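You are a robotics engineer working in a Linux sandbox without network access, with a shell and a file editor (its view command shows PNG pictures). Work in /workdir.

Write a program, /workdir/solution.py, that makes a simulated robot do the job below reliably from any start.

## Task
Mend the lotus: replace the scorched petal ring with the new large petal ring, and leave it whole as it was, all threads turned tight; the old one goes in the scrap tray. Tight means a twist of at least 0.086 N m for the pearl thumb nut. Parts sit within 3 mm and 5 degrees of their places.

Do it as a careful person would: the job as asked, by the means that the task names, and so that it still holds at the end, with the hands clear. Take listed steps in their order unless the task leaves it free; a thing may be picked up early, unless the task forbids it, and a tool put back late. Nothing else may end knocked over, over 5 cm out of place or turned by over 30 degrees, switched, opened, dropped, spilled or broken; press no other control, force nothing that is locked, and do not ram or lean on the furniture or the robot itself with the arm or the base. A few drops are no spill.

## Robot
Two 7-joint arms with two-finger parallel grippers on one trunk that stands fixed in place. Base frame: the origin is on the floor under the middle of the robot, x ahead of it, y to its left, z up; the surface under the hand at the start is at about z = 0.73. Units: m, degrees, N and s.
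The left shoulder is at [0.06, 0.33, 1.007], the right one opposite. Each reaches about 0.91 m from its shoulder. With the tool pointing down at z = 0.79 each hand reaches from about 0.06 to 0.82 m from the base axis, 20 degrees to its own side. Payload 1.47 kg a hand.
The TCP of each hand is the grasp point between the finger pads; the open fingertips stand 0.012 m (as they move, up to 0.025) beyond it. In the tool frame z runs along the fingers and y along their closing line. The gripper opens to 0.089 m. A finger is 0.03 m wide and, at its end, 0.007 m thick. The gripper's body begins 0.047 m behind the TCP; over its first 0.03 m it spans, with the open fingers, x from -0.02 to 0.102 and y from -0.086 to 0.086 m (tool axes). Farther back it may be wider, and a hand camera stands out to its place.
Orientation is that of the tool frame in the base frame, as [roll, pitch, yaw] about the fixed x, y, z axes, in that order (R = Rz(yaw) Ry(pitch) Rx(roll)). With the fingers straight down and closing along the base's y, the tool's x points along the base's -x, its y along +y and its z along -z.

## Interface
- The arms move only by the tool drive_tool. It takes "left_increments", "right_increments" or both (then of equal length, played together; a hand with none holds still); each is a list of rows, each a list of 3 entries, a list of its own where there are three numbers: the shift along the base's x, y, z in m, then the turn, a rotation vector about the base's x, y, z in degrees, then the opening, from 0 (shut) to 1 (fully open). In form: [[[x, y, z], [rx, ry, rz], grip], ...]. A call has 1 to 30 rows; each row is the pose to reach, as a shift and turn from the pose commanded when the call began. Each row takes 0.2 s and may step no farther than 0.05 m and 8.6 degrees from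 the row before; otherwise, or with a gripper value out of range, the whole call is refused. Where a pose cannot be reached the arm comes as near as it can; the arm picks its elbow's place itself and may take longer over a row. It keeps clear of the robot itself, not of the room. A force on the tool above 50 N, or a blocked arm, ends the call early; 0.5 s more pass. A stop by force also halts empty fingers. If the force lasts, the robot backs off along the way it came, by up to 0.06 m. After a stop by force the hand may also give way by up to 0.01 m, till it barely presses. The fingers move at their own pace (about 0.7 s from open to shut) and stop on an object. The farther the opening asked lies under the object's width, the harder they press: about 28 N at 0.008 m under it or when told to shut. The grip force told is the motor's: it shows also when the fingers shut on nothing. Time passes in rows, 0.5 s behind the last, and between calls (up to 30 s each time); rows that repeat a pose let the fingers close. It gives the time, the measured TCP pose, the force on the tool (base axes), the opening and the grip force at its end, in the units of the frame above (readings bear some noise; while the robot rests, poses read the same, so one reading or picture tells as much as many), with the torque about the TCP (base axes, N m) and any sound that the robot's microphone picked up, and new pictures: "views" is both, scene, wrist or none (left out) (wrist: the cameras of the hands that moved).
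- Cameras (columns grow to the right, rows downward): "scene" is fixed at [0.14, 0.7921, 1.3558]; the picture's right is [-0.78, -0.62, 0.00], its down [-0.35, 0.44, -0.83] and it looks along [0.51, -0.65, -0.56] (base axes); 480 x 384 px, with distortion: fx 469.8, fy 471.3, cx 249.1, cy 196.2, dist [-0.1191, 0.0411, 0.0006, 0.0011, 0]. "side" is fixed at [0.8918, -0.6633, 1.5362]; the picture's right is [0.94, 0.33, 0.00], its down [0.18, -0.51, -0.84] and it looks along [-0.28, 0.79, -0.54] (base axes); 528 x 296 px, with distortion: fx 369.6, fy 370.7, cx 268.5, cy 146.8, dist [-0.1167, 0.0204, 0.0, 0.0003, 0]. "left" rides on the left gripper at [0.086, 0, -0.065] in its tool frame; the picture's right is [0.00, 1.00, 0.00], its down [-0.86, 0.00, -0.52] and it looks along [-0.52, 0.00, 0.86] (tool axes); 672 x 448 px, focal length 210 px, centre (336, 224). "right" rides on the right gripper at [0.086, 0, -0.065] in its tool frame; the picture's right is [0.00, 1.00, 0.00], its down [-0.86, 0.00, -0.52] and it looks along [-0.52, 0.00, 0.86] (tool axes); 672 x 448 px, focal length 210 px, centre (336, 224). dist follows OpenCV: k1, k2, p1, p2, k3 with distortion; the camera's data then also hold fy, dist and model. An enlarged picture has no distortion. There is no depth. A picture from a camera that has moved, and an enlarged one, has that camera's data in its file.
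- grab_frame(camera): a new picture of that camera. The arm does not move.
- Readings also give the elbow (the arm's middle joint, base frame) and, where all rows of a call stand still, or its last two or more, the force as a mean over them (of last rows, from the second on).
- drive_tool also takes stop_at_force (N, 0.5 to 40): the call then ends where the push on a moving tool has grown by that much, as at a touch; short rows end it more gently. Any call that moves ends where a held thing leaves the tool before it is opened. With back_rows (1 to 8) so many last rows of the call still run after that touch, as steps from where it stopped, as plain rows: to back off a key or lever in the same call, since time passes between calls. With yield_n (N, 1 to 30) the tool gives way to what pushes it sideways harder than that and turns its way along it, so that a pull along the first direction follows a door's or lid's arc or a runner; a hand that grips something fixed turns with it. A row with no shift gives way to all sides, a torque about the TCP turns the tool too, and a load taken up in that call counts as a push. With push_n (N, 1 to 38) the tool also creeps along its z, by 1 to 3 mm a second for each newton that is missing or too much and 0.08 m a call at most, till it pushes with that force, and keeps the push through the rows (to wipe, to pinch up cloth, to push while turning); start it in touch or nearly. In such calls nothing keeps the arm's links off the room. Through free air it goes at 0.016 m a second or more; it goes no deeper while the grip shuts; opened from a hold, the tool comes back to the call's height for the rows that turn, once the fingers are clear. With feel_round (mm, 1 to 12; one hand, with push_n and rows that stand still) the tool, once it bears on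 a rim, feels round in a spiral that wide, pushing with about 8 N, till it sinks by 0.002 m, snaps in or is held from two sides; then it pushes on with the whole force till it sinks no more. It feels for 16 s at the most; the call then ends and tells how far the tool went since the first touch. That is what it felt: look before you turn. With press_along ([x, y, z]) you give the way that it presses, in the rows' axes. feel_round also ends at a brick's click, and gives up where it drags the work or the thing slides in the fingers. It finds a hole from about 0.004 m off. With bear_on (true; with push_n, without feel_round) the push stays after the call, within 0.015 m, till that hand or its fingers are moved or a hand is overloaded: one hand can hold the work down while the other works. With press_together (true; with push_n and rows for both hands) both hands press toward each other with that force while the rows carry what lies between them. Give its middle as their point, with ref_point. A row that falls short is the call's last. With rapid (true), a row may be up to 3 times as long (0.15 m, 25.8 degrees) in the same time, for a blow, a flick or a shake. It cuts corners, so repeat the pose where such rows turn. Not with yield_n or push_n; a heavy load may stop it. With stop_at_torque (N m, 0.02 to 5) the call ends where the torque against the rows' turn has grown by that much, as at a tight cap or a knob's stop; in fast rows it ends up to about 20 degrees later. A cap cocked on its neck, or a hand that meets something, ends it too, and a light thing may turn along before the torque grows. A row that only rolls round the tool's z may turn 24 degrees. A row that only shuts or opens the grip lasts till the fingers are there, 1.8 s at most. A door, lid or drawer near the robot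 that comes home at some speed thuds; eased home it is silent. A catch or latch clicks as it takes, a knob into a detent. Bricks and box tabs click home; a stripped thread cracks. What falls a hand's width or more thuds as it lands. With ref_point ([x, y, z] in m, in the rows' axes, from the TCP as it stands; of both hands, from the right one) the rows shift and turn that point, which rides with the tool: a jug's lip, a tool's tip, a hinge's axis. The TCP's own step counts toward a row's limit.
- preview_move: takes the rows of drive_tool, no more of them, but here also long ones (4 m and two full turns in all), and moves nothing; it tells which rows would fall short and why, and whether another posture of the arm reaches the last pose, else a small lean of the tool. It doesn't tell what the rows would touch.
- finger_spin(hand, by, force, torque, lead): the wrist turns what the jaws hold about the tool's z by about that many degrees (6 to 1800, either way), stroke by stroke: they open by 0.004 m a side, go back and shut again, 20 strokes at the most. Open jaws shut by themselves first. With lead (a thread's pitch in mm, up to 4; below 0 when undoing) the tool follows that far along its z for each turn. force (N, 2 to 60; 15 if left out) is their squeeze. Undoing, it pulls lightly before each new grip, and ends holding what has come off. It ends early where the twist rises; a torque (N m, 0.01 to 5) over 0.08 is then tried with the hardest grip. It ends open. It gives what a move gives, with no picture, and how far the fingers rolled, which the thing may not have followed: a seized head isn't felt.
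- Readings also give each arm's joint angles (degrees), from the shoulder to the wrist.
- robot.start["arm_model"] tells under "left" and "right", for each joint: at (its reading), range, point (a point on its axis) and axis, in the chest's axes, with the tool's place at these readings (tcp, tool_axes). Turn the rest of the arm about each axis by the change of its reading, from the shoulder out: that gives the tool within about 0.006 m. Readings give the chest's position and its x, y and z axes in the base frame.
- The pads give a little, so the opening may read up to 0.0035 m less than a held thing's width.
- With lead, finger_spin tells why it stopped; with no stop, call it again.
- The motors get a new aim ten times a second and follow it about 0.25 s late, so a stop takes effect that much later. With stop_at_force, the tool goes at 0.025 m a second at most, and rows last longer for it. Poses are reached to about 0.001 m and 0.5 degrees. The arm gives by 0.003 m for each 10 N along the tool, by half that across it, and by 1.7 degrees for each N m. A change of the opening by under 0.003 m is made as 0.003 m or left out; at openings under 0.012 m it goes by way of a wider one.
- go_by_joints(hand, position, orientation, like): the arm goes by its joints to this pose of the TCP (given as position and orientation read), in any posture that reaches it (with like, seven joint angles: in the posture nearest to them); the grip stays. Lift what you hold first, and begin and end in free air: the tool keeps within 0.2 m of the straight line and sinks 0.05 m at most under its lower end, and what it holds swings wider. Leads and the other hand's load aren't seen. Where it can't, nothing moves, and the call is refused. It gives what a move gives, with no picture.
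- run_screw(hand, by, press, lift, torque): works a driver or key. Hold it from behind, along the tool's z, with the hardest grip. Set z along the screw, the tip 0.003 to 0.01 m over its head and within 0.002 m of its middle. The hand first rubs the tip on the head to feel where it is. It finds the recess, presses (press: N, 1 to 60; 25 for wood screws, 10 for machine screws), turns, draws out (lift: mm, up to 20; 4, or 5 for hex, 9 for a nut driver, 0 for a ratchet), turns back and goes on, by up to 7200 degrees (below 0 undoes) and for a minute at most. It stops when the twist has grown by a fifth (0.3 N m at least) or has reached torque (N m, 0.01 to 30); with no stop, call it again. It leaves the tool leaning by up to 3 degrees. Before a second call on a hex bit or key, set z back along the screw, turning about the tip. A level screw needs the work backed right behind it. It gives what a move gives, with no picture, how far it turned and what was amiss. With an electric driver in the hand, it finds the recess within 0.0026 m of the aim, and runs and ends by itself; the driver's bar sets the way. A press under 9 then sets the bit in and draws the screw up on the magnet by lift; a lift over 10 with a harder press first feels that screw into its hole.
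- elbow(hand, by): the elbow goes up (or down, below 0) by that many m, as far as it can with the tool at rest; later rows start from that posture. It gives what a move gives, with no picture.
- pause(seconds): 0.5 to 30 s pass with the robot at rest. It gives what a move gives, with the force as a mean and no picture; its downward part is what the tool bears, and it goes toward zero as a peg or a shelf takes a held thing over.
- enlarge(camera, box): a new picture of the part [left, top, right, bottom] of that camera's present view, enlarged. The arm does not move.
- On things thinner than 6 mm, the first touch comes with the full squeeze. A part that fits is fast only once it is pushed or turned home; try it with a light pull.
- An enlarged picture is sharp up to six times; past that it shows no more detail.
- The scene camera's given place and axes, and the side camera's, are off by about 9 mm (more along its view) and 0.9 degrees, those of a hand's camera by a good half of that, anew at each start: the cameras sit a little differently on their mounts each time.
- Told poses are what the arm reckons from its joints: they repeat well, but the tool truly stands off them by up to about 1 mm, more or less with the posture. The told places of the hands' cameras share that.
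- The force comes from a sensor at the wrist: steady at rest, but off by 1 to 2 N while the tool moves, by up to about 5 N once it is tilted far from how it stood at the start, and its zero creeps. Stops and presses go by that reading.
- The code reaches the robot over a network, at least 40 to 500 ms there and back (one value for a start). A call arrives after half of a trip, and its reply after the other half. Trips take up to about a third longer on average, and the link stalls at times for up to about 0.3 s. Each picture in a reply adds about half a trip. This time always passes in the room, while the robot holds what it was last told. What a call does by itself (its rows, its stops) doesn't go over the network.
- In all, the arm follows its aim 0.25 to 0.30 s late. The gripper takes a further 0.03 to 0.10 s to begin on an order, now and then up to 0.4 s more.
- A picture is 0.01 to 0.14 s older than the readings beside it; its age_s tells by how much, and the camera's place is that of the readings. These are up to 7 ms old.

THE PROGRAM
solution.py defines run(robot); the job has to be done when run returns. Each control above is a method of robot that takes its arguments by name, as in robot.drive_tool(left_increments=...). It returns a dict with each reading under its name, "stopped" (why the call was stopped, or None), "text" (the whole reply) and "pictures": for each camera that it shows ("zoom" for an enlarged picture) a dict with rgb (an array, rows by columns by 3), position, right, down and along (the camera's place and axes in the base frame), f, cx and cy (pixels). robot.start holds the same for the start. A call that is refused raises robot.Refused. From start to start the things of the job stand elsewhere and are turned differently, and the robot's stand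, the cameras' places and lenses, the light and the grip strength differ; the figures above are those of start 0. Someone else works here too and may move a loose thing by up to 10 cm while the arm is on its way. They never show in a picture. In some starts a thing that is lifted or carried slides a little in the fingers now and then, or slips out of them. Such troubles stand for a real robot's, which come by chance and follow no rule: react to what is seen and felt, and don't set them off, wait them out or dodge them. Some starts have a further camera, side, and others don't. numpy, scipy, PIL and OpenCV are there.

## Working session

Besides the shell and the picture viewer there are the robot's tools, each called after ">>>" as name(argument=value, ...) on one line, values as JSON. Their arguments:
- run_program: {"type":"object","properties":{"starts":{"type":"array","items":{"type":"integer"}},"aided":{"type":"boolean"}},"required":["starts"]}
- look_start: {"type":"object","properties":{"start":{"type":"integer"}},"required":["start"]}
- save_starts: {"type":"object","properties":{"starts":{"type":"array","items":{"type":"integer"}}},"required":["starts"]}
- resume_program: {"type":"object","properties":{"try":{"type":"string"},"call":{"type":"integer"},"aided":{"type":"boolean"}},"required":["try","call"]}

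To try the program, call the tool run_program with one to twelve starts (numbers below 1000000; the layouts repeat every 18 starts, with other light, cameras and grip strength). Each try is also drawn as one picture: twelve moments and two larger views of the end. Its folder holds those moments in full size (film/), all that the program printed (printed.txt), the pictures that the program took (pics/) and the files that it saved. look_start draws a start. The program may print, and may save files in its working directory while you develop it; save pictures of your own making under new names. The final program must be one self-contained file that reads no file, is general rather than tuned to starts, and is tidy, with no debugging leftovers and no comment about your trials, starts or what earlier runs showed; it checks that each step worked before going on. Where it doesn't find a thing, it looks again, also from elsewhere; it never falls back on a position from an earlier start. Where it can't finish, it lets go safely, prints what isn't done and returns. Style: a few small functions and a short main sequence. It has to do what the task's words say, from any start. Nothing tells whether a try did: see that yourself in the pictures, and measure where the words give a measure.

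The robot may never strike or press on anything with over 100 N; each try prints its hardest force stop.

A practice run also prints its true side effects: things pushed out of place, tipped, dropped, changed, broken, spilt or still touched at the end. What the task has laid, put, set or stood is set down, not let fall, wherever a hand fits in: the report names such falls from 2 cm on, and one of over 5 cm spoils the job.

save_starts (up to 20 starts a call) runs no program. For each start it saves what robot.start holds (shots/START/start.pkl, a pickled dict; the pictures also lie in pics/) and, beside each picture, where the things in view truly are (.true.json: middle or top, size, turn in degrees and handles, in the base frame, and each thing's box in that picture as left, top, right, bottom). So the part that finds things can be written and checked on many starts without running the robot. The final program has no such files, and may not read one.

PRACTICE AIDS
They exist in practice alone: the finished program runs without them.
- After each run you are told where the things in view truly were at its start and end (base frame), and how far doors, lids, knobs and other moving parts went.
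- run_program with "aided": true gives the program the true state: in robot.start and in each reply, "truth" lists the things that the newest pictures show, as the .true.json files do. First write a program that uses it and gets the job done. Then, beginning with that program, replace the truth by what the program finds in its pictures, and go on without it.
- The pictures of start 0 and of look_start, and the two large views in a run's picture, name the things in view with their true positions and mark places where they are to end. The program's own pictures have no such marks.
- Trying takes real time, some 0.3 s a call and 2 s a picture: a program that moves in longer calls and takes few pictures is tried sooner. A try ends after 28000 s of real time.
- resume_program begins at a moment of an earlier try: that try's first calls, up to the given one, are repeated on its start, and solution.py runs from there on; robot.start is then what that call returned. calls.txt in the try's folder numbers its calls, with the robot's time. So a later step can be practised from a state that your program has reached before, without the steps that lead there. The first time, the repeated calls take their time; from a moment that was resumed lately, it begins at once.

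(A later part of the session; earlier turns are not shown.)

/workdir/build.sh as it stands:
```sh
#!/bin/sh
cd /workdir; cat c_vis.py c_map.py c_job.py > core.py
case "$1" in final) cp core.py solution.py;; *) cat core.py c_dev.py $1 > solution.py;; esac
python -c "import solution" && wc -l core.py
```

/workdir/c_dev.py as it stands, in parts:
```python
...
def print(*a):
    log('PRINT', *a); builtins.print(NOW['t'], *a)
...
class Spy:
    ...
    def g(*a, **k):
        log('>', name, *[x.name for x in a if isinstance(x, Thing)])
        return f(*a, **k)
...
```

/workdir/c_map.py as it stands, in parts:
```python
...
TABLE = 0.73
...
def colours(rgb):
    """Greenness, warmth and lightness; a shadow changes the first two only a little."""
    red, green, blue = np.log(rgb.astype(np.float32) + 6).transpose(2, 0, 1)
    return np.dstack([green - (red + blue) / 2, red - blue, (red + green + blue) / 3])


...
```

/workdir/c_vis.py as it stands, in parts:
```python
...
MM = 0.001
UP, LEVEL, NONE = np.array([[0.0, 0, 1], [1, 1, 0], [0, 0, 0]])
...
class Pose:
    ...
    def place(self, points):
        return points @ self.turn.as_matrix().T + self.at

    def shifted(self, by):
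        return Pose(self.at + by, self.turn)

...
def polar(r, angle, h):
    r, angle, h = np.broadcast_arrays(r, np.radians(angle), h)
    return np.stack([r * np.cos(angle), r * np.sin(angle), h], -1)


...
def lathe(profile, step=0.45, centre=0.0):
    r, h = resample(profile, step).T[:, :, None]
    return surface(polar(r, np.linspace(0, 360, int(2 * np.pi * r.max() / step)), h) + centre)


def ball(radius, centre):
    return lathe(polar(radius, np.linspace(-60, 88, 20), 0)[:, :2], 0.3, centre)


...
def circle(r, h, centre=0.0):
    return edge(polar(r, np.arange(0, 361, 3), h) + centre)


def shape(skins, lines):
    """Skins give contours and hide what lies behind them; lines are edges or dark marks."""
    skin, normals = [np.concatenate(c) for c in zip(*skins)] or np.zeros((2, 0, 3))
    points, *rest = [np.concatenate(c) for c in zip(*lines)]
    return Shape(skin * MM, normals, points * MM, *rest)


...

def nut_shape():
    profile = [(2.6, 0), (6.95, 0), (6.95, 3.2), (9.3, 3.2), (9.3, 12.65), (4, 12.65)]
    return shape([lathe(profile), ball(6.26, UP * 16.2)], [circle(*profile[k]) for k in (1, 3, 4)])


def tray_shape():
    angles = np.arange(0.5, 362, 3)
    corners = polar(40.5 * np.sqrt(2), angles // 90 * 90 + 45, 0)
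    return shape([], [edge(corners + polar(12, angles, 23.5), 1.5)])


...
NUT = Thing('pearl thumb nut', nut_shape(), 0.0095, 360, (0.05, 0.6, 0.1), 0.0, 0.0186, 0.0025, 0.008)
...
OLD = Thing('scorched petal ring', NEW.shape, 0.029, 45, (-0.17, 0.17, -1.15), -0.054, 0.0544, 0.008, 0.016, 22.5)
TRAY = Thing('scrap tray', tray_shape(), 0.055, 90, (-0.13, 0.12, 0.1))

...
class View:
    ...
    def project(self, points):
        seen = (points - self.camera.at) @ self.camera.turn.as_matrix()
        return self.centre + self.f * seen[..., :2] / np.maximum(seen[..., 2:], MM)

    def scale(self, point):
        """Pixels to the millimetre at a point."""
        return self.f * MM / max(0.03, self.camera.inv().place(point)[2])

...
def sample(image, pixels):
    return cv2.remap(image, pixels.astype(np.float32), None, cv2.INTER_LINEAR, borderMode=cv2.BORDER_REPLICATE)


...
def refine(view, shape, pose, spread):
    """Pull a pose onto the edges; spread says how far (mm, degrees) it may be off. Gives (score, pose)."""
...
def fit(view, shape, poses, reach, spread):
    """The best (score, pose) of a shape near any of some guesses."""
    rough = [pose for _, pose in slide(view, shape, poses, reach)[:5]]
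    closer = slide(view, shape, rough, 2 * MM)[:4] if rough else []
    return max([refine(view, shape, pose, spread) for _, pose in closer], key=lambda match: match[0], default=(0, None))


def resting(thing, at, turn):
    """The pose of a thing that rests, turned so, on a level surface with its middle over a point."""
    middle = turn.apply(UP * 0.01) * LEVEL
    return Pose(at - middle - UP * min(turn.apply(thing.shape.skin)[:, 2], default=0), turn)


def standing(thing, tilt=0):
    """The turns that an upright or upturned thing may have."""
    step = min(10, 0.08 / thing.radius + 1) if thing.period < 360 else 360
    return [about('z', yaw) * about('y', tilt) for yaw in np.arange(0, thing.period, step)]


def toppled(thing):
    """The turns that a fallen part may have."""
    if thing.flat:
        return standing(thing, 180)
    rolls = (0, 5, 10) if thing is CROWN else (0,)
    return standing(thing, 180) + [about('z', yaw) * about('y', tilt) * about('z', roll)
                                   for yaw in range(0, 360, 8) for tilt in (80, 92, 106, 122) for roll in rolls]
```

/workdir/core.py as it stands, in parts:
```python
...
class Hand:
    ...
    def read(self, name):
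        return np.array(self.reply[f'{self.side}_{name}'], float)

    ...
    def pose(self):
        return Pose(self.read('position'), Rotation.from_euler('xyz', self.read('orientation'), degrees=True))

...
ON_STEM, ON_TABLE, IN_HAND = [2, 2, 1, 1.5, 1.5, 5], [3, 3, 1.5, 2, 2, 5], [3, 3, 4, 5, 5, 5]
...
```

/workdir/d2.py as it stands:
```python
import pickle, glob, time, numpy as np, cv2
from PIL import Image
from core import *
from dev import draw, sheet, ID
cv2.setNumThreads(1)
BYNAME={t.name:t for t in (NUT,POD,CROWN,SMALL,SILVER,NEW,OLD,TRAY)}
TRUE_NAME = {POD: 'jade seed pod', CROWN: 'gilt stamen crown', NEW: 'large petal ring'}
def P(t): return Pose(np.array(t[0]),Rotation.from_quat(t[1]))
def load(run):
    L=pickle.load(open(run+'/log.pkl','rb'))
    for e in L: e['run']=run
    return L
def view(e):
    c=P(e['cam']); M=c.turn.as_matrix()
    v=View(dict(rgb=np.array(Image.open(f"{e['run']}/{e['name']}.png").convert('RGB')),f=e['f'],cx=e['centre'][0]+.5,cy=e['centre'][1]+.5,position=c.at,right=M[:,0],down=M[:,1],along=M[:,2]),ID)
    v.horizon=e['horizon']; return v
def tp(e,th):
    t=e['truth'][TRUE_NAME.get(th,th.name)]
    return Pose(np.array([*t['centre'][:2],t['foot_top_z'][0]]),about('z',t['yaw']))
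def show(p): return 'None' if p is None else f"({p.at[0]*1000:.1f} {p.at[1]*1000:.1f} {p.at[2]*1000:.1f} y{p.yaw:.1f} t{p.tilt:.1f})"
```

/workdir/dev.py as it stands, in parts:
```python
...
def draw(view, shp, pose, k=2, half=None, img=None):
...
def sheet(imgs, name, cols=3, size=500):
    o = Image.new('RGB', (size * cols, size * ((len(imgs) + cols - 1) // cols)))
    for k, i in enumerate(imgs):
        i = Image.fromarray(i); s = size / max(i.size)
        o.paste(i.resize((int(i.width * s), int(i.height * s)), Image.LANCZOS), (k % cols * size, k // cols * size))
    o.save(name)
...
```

View /workdir/v/e1.png

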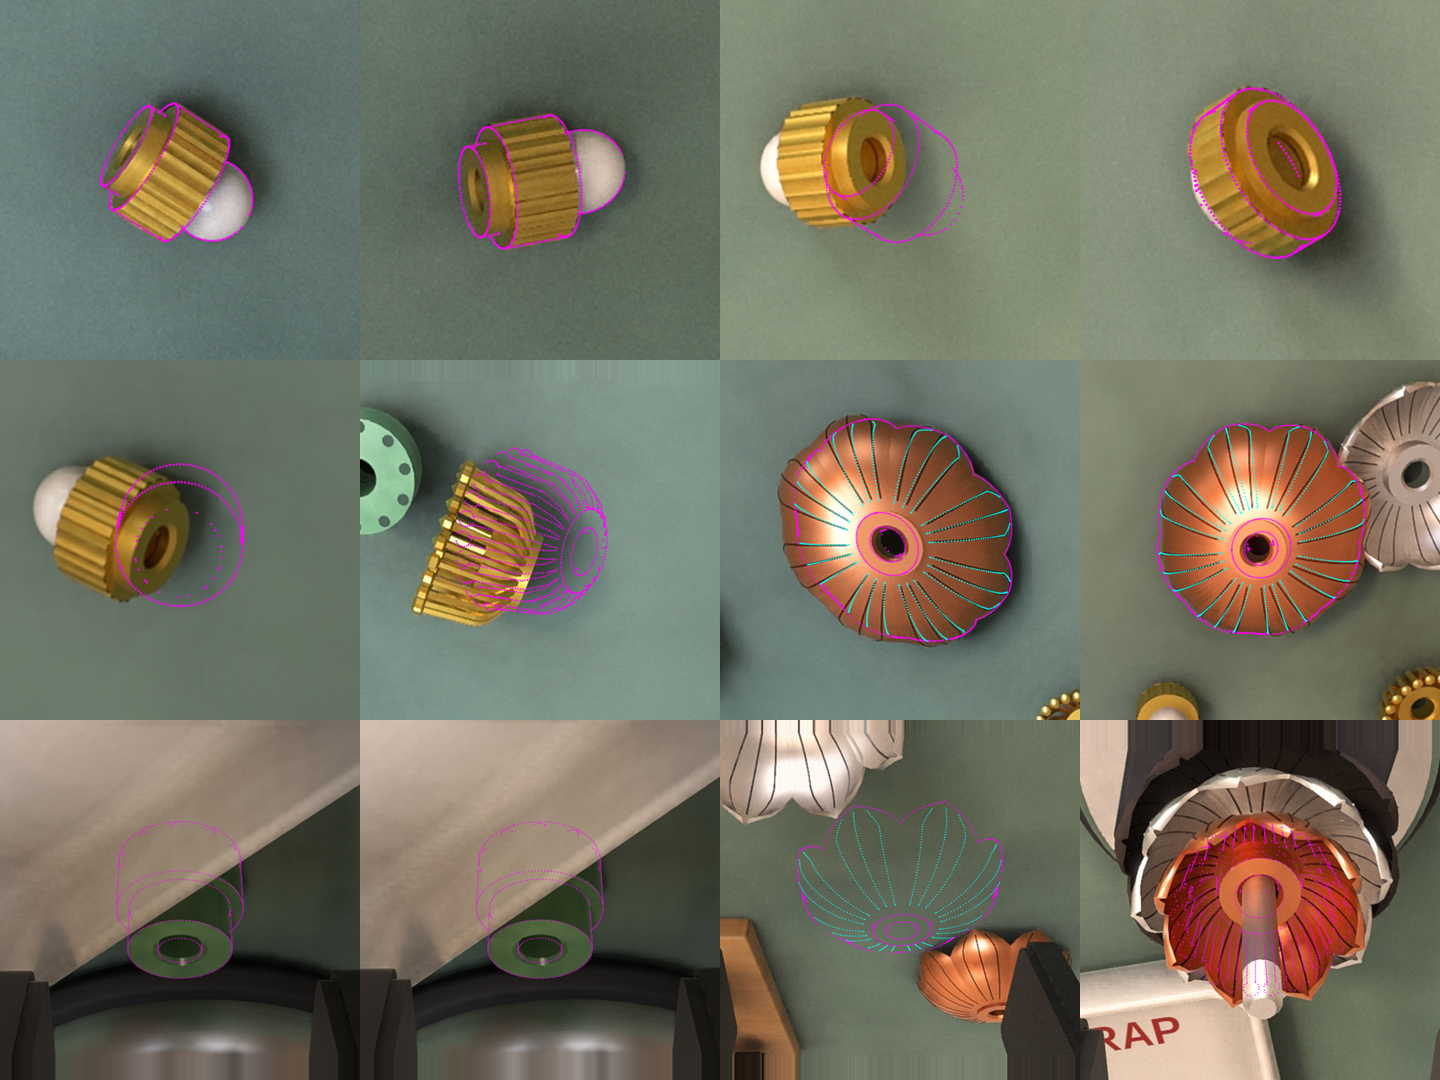

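```bash
cd /workdir && export OMP_NUM_THREADS=1 OPENBLAS_NUM_THREADS=1 && cat > e2.py <<'E'
from d2 import *
ims=[]
for run in sorted(glob.glob('runs/01[45]*')):
  for k,e in enumerate(load(run)):
    if e.get('thing') and e['thing']!='scrap tray' and e['fits'] and not e['ok'] and e['fits'][-1][0]>(0.28 if 'scor' not in e['thing'] else 0.14):
        v=view(e); th=BYNAME[e['thing']]; s,at,q=e['fits'][-1]; p=P((at,q))
        col=sample(colours(v.rgb), v.project(p.place(th.shape.skin[None, ::20]))).mean((0, 1))-e['table']
        own=np.linalg.norm((col-th.colour)/[0.15,0.45,1.2])
        im=draw(v,th.shape,p,k=2,half=th.radius+0.012); im=cv2.resize(im,(200,200))
        cv2.putText(im,f'{run[8:].replace("_start","s")} {k} {th.name[:6]}',(2,12),0,.42,(255,255,0)); cv2.putText(im,f'{s:.2f} c{own:.1f} {v.scale(at):.1f}',(2,195),0,.5,(255,255,0)); ims.append(im)
print(len(ims)); sheet(ims,'v/e1.png',8,200)
E
python e2.py
```

```text
84
```

View /workdir/v/e1.png

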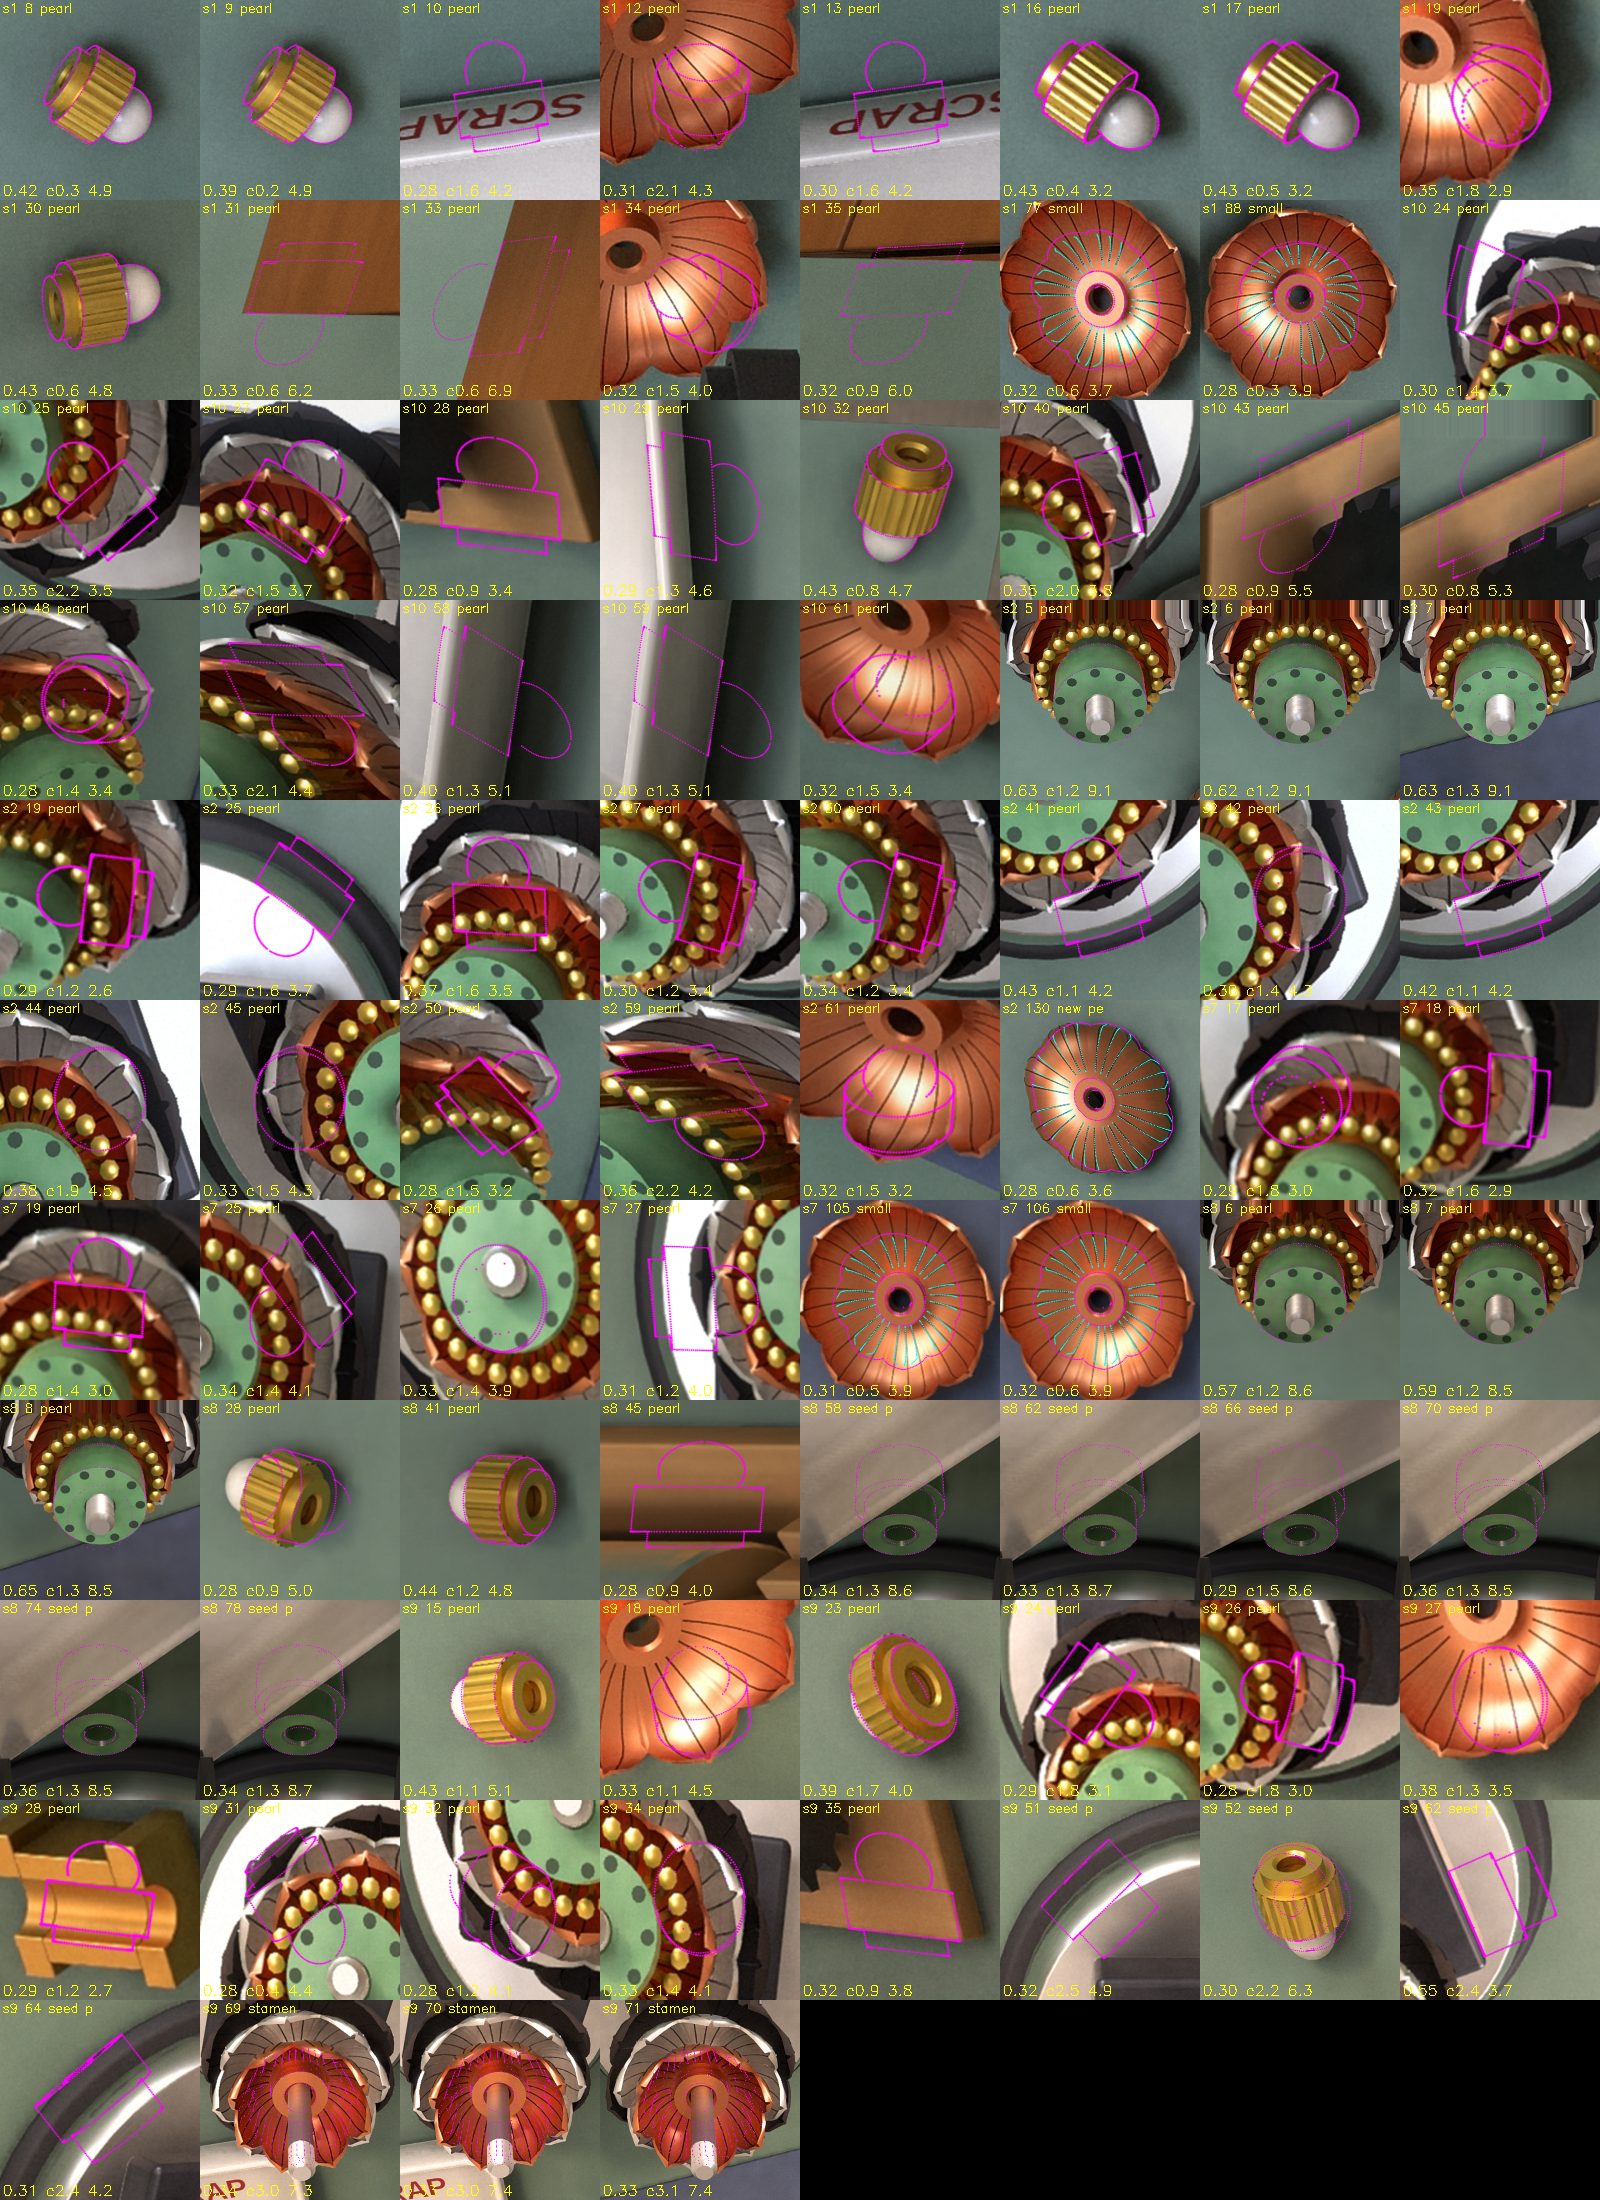

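```bash
cd /workdir && export OMP_NUM_THREADS=1 OPENBLAS_NUM_THREADS=1 && cat > e3.py <<'E'
from d2 import *
S=[]
for run in sorted(glob.glob('runs/01[45]*')):
  for k,e in enumerate(load(run)):
    if e.get('thing')==NUT.name and e['fits']:
        s,at,q=e['fits'][-1]; p=P((at,q))
        if e['ok'] or (run[13:].replace('_','').replace('start',''),k) in []: S.append((run,k,s,p.tilt,view(e).scale(at)))
        elif (int(run.split('start')[1]),k) in [(1,8),(1,9),(1,16),(1,30),(10,32),(8,41),(9,15),(9,23)] and '015' in run: S.append((run,k,s,p.tilt,view(e).scale(at)))
pickle.dump(S,open('S.pkl','wb'))
T=[x for x in S if x[3]>60 and x[4]>7]
print(len(S),len(T))
ims=[]
for run,k,s,t,sc in T[::3][:6]:
    e=load(run)[k]; v=view(e); p=P(e['fits'][-1][1:])
    ims.append(draw(v,NUT.shape,p,k=3,half=0.015))
sheet(ims,'v/e1.png',3,500)
E
python e3.py
```

```text
76 13
```

View /workdir/v/e1.png

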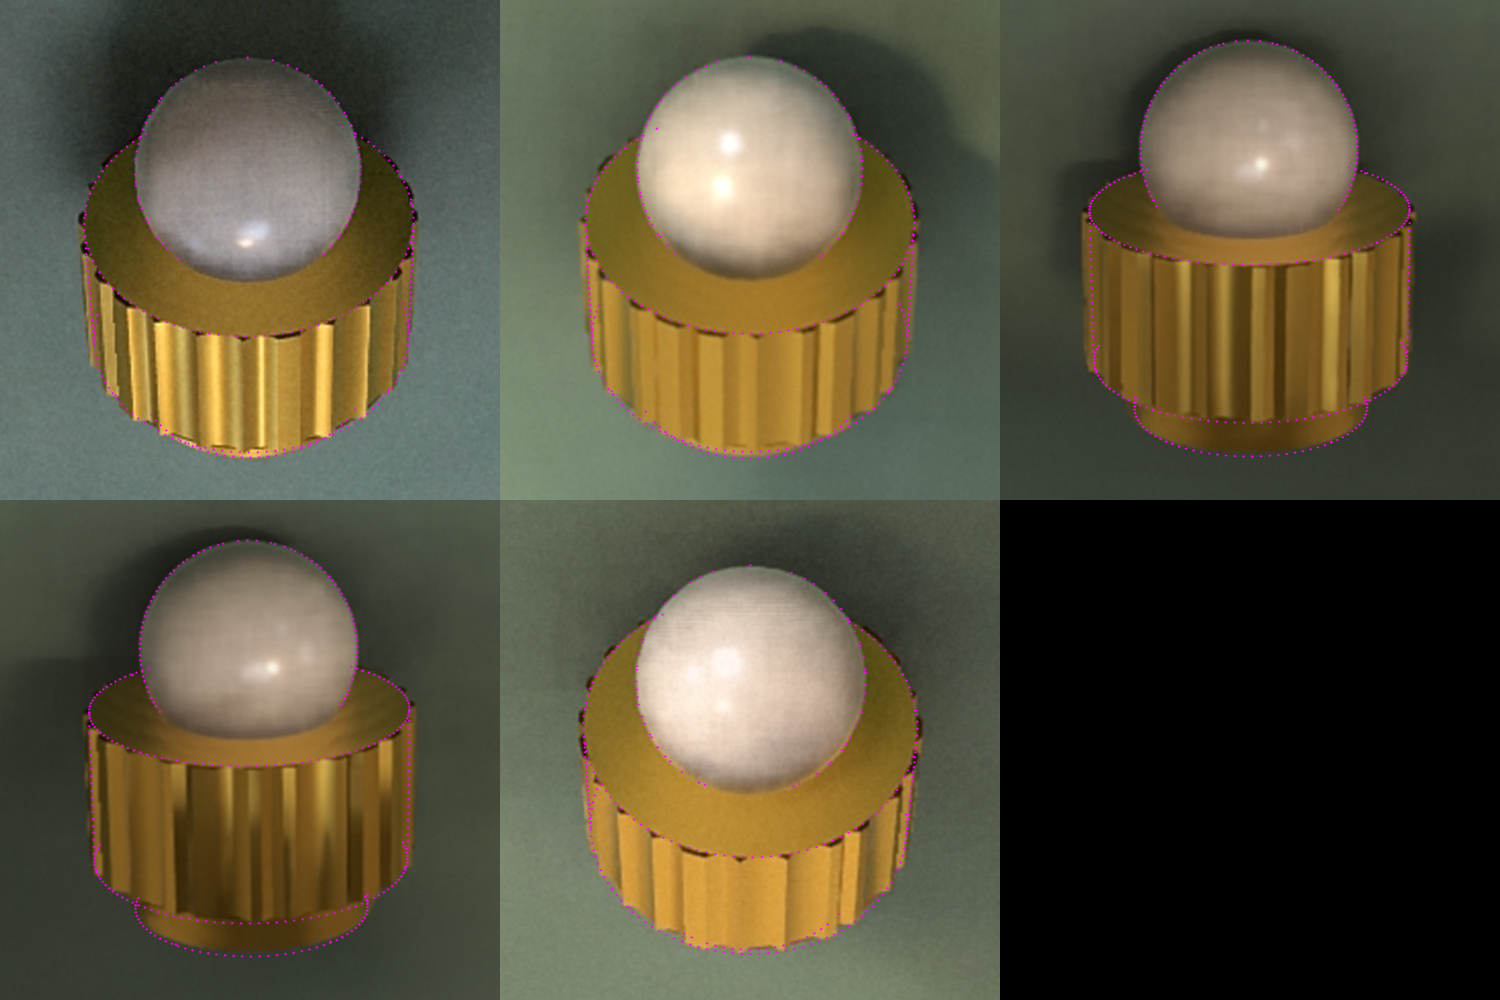

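```bash
cd /workdir && export OMP_NUM_THREADS=1 OPENBLAS_NUM_THREADS=1 && cat > e4.py <<'E'
from d2 import *
S=pickle.load(open('S.pkl','rb')); C={}
far=[x for x in S if x[3]>60 and x[4]<7]; near=[x for x in S if x[3]>60 and x[4]>7][::3]; up=[x for x in S if x[3]<60][::6]
def get(x):
    e=load(x[0])[x[1]]; return view(e),P(e['fits'][-1][1:])
G=[[get(x) for x in g] for g in (far,near,up)]; print([len(g) for g in G])
def mk(r1=6.95,h1=3.2,hf=3.2,r2=9.3,r3=9.3,rl=9.3,h3=12.65,hole=0,rp=6.26,hp=16.2,low=1,h0=0):
    prof=[(2.6,h0),(r1,h0),(r1,hf),(r2,h1),(r2,h3),(4,h3)]
    return shape([lathe(prof),ball(rp,UP*hp)],[circle(r1,h0),circle(r3,h3)]+[circle(rl,h1)]*low+([circle(hole,h0)] if hole else []))
def ev(**k):
    sh=mk(**k); R=[np.array([refine(v,sh,p,ON_TABLE)[0] for v,p in g]) for g in G]
    print(k,[(round(r.mean(),3),round(r.min(),2)) for r in R],flush=True); return R[0].mean()
if __name__=='__main__':
  ev()
  for k in [dict(hole=2.6),dict(hole=3.0),dict(hole=3.3),dict(r1=6.7),dict(r1=7.2),dict(r2=9.55),dict(r2=9.55,rl=9.55),dict(h1=3.6),dict(h1=3.6,hf=2.4),dict(h1=4,hf=3),dict(h1=2.8,hf=2.8),dict(low=0),dict(h0=.4),dict(h0=-.4),dict(h3=12.3),dict(r3=9.5)]: ev(**k)
E
time python e4.py 2>&1 | sed 's/np.float64//g'
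```

```text
[21, 5, 7]
{} [((0.489), (0.39)), ((0.677), (0.62)), ((0.694), (0.62))]
{'hole': 2.6} [((0.479), (0.4)), ((0.677), (0.62)), ((0.694), (0.62))]
{'hole': 3.0} [((0.474), (0.4)), ((0.677), (0.62)), ((0.694), (0.62))]
{'hole': 3.3} [((0.472), (0.38)), ((0.677), (0.62)), ((0.694), (0.62))]
{'r1': 6.7} [((0.473), (0.35)), ((0.687), (0.64)), ((0.701), (0.63))]
{'r1': 7.2} [((0.499), (0.42)), ((0.649), (0.58)), ((0.687), (0.62))]
{'r2': 9.55} [((0.531), (0.43)), ((0.741), (0.7)), ((0.746), (0.69))]
{'r2': 9.55, 'rl': 9.55} [((0.512), (0.39)), ((0.71), (0.68)), ((0.691), (0.59))]
{'h1': 3.6} [((0.502), (0.41)), ((0.652), (0.59)), ((0.679), (0.62))]
{'h1': 3.6, 'hf': 2.4} [((0.502), (0.41)), ((0.654), (0.58)), ((0.682), (0.62))]
{'h1': 4, 'hf': 3} [((0.447), (0.38)), ((0.62), (0.53)), ((0.63), (0.57))]
{'h1': 2.8, 'hf': 2.8} [((0.459), (0.39)), ((0.641), (0.55)), ((0.662), (0.59))]
{'low': 0} [((0.514), (0.43)), ((0.724), (0.64)), ((0.746), (0.65))]
{'h0': 0.4} [((0.544), (0.43)), ((0.685), (0.65)), ((0.692), (0.63))]
{'h0': -0.4} [((0.444), (0.36)), ((0.639), (0.57)), ((0.685), (0.62))]
{'h3': 12.3} [((0.524), (0.46)), ((0.642), (0.6)), ((0.618), (0.58))]
{'r3': 9.5} [((0.477), (0.38)), ((0.648), (0.62)), ((0.603), (0.48))]
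real	0m43.635s
user	0m43.433s
sys	0m0.197s
```

```bash
cd /workdir && export OMP_NUM_THREADS=1 OPENBLAS_NUM_THREADS=1 && cat > e5.py <<'E'
from e4 import *
def tot(k):
    sh=mk(**k); R=[np.array([refine(v,sh,p,ON_TABLE)[0] for v,p in g]) for g in G]
    return 2*R[0].mean()+R[1].mean()*.5+R[2].mean()*.5
k=dict(r1=6.95,h1=3.5,hf=3.2,r2=9.55,r3=9.25,rl=9.25,h3=12.6,hole=2.6,rp=6.26,hp=16.2,low=1,h0=0.4)
best=tot(k)
for st in (.3,.15,.1):
  for n in ['h0','h1','r1','r2','r3','rl','h3','hole','hp','rp']:
    for d in (st,-st):
        while True:
            q=dict(k); q[n]=round(q[n]+d,2); q['hf']=q['h1']; t=tot(q)
            if t>best+.001: best,k=t,q
            else: break
  ev(**k)
ev(**{**k,'hole':0}); ev(**{**k,'low':0})
E
time python e5.py 2>&1 | sed 's/np.float64//g'
```

```text
[21, 5, 7]
{'r1': 7.25, 'h1': 3.5, 'hf': 3.5, 'r2': 9.55, 'r3': 9.25, 'rl': 9.55, 'h3': 12.6, 'hole': 1.7, 'rp': 6.26, 'hp': 16.2, 'low': 1, 'h0': 0.4} [((0.645), (0.48)), ((0.764), (0.72)), ((0.726), (0.66))]
{'r1': 7.25, 'h1': 3.5, 'hf': 3.5, 'r2': 9.55, 'r3': 9.25, 'rl': 9.4, 'h3': 12.6, 'hole': 1.4, 'rp': 6.26, 'hp': 16.05, 'low': 1, 'h0': 0.4} [((0.673), (0.54)), ((0.775), (0.76)), ((0.745), (0.68))]
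{'r1': 7.25, 'h1': 3.5, 'hf': 3.5, 'r2': 9.55, 'r3': 9.25, 'rl': 9.4, 'h3': 12.6, 'hole': 0.9, 'rp': 6.26, 'hp': 16.05, 'low': 1, 'h0': 0.5} [((0.685), (0.55)), ((0.779), (0.76)), ((0.739), (0.66))]
{'r1': 7.25, 'h1': 3.5, 'hf': 3.5, 'r2': 9.55, 'r3': 9.25, 'rl': 9.4, 'h3': 12.6, 'hole': 0, 'rp': 6.26, 'hp': 16.05, 'low': 1, 'h0': 0.5} [((0.692), (0.56)), ((0.779), (0.76)), ((0.739), (0.66))]
{'r1': 7.25, 'h1': 3.5, 'hf': 3.5, 'r2': 9.55, 'r3': 9.25, 'rl': 9.4, 'h3': 12.6, 'hole': 0.9, 'rp': 6.26, 'hp': 16.05, 'low': 0, 'h0': 0.5} [((0.709), (0.57)), ((0.813), (0.8)), ((0.784), (0.68))]
real	3m26.802s
user	3m23.961s
sys	0m0.242s
```

```bash
cd /workdir && export OMP_NUM_THREADS=1 OPENBLAS_NUM_THREADS=1 && python - <<'E'
import re
s=open('c_vis.py').read()
a=s.index('def nut_shape'); b=s.index('def tray_shape')
s=s[:a]+'''def nut_shape():
    profile = [(2.6, 0), (7.25, 0), (7.25, 3), (9.55, 3), (9.55, 12.1), (4, 12.1)]
    return shape([lathe(profile), ball(6.26, UP * 15.55)], [circle(7.25, 0), circle(9.4, 3), circle(9.25, 12.1)])


'''+s[b:]
open('c_vis.py','w').write(s)
E
./build.sh && cat > e6.py <<'E'
from d2 import *
def leaning(pose):
    middle=pose.place(UP*0.01)
    return [Pose(middle,Rotation.from_rotvec(polar(tilt,way,0),degrees=True))*pose.shifted(-middle).shifted(UP*tilt*0.35*MM) for tilt in (8,16) for way in range(0,360,30)]
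for run,k in [(2,122),(2,130),(2,137),(2,143),(2,148),(2,153),(5,32),(1,77),(7,105),(9,69)]:
    e=load(f'runs/015_start{run}')[k]; v=view(e); th=BYNAME[e['thing']]; s,at,q=e['fits'][-1]; p=P((at,q))
    t0=time.time(); s2,p2=fit(v,th.shape,leaning(p),0.004,IN_HAND); t1=time.time()-t0
    s3,p3=refine(v,th.shape,p2,IN_HAND)
    print(run,k,th.name,round(s,2),show(p),round(s2,2),show(p2),round(s3,2),round(t1,1))
# nut: all logged searches again
R=[]
for run in sorted(glob.glob('runs/015*')):
  for k,e in enumerate(load(run)):
    if e.get('thing')==NUT.name and e['fits'] and e['fits'][-1][0]>0.34 and e['guess'][0][2]<0.735 and view(e).scale(e['guess'][0])<6.5:
        v=view(e); g=P(e['guess']); s,p=fit(v,NUT.shape,[resting(NUT,g.at*LEVEL+UP*TABLE,t) for t in standing(NUT)+toppled(NUT)],0.013,ON_TABLE)
        R.append((round(s,2),round(e['fits'][-1][0],2),run[14:],k))
print(sorted(R))
E
time python e6.py | sed 's/np.float64//g; s/[(]\([0-9.]*\)[)]/\1/g'
```

```text
1132 core.py
2 122 new petal ring 0.27 (474.8 50.9 746.8 y27.3 t174.3) 0.74 (472.5 54.6 754.4 y26.6 t165.4) 0.74 1.5
2 130 new petal ring 0.28 (472.8 52.9 748.7 y26.1 t173.2) 0.73 (472.4 54.4 751.9 y26.6 t165.4) 0.73 1.4
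2 137 new petal ring 0.17 (469.7 54.6 749.7 y22.0 t174.1) 0.37 (470.6 54.8 752.2 y26.5 t165.0) 0.37 1.2
2 143 new petal ring 0.23 (476.8 53.8 749.1 y31.1 t175.6) 0.7 (473.9 54.8 753.7 y26.7 t165.3) 0.7 1.4
2 148 new petal ring 0.16 (470.9 56.1 751.4 y18.6 t178.4) 0.24 (473.8 57.8 755.2 y21.1 t168.4) 0.24 1.3
2 153 new petal ring 0.18 (471.8 58.0 751.1 y29.5 t174.9) 0.66 (471.8 57.9 752.1 y26.6 t164.6) 0.65 1.4
5 32 new petal ring 0.2 (465.2 79.5 750.7 y22.0 t174.2) 0.73 (465.3 78.1 751.8 y23.9 t166.6) 0.73 1.3
1 77 small petal ring 0.32 (590.0 102.2 729.9 y36.2 t1.3) 0.44 (590.3 102.0 729.9 y36.3 t7.7) 0.44 0.8
7 105 small petal ring 0.31 (523.9 280.3 730.2 y37.9 t4.2) 0.39 (524.1 280.3 731.5 y37.9 t9.3) 0.38 0.8
9 69 stamen crown 0.34 (544.4 129.4 812.8 y6.2 t0.5) 0.34 (542.6 129.4 819.9 y7.5 t17.8) 0.33 1.2
[(0.25, 0.34, '7', 25), (0.26, 0.35, '1', 19), (0.26, 0.4, '10', 59), (0.3, 0.38, '2', 44), (0.3, 0.4, '10', 58), (0.31, 0.42, '2', 43), (0.33, 0.37, '2', 26), (0.34, 0.38, '9', 27), (0.36, 0.35, '10', 40), (0.36, 0.36, '2', 59), (0.37, 0.43, '2', 41), (0.41, 0.35, '10', 25), (0.57, 0.39, '9', 23), (0.57, 0.48, '8', 49), (0.58, 0.45, '9', 39), (0.6, 0.54, '1', 38), (0.6, 0.55, '7', 33), (0.69, 0.43, '9', 15), (0.69, 0.44, '8', 41), (0.69, 0.46, '8', 17), (0.69, 0.5, '8', 29), (0.7, 0.47, '8', 35), (0.7, 0.48, '8', 23), (0.71, 0.43, '10', 32), (0.71, 0.76, '1', 47), (0.72, 0.43, '1', 16), (0.72, 0.78, '5', 11), (0.73, 0.43, '1', 30), (0.74, 0.43, '1', 17), (0.74, 0.48, '1', 24), (0.74, 0.57, '8', 11), (0.75, 0.78, '5', 6), (0.75, 0.78, '7', 38), (0.77, 0.62, '9', 44), (0.78, 0.42, '1', 8), (0.79, 0.45, '9', 9), (0.79, 0.52, '1', 42), (0.8, 0.39, '1', 9)]
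real	1m54.568s
user	1m53.948s
sys	0m0.257s
```

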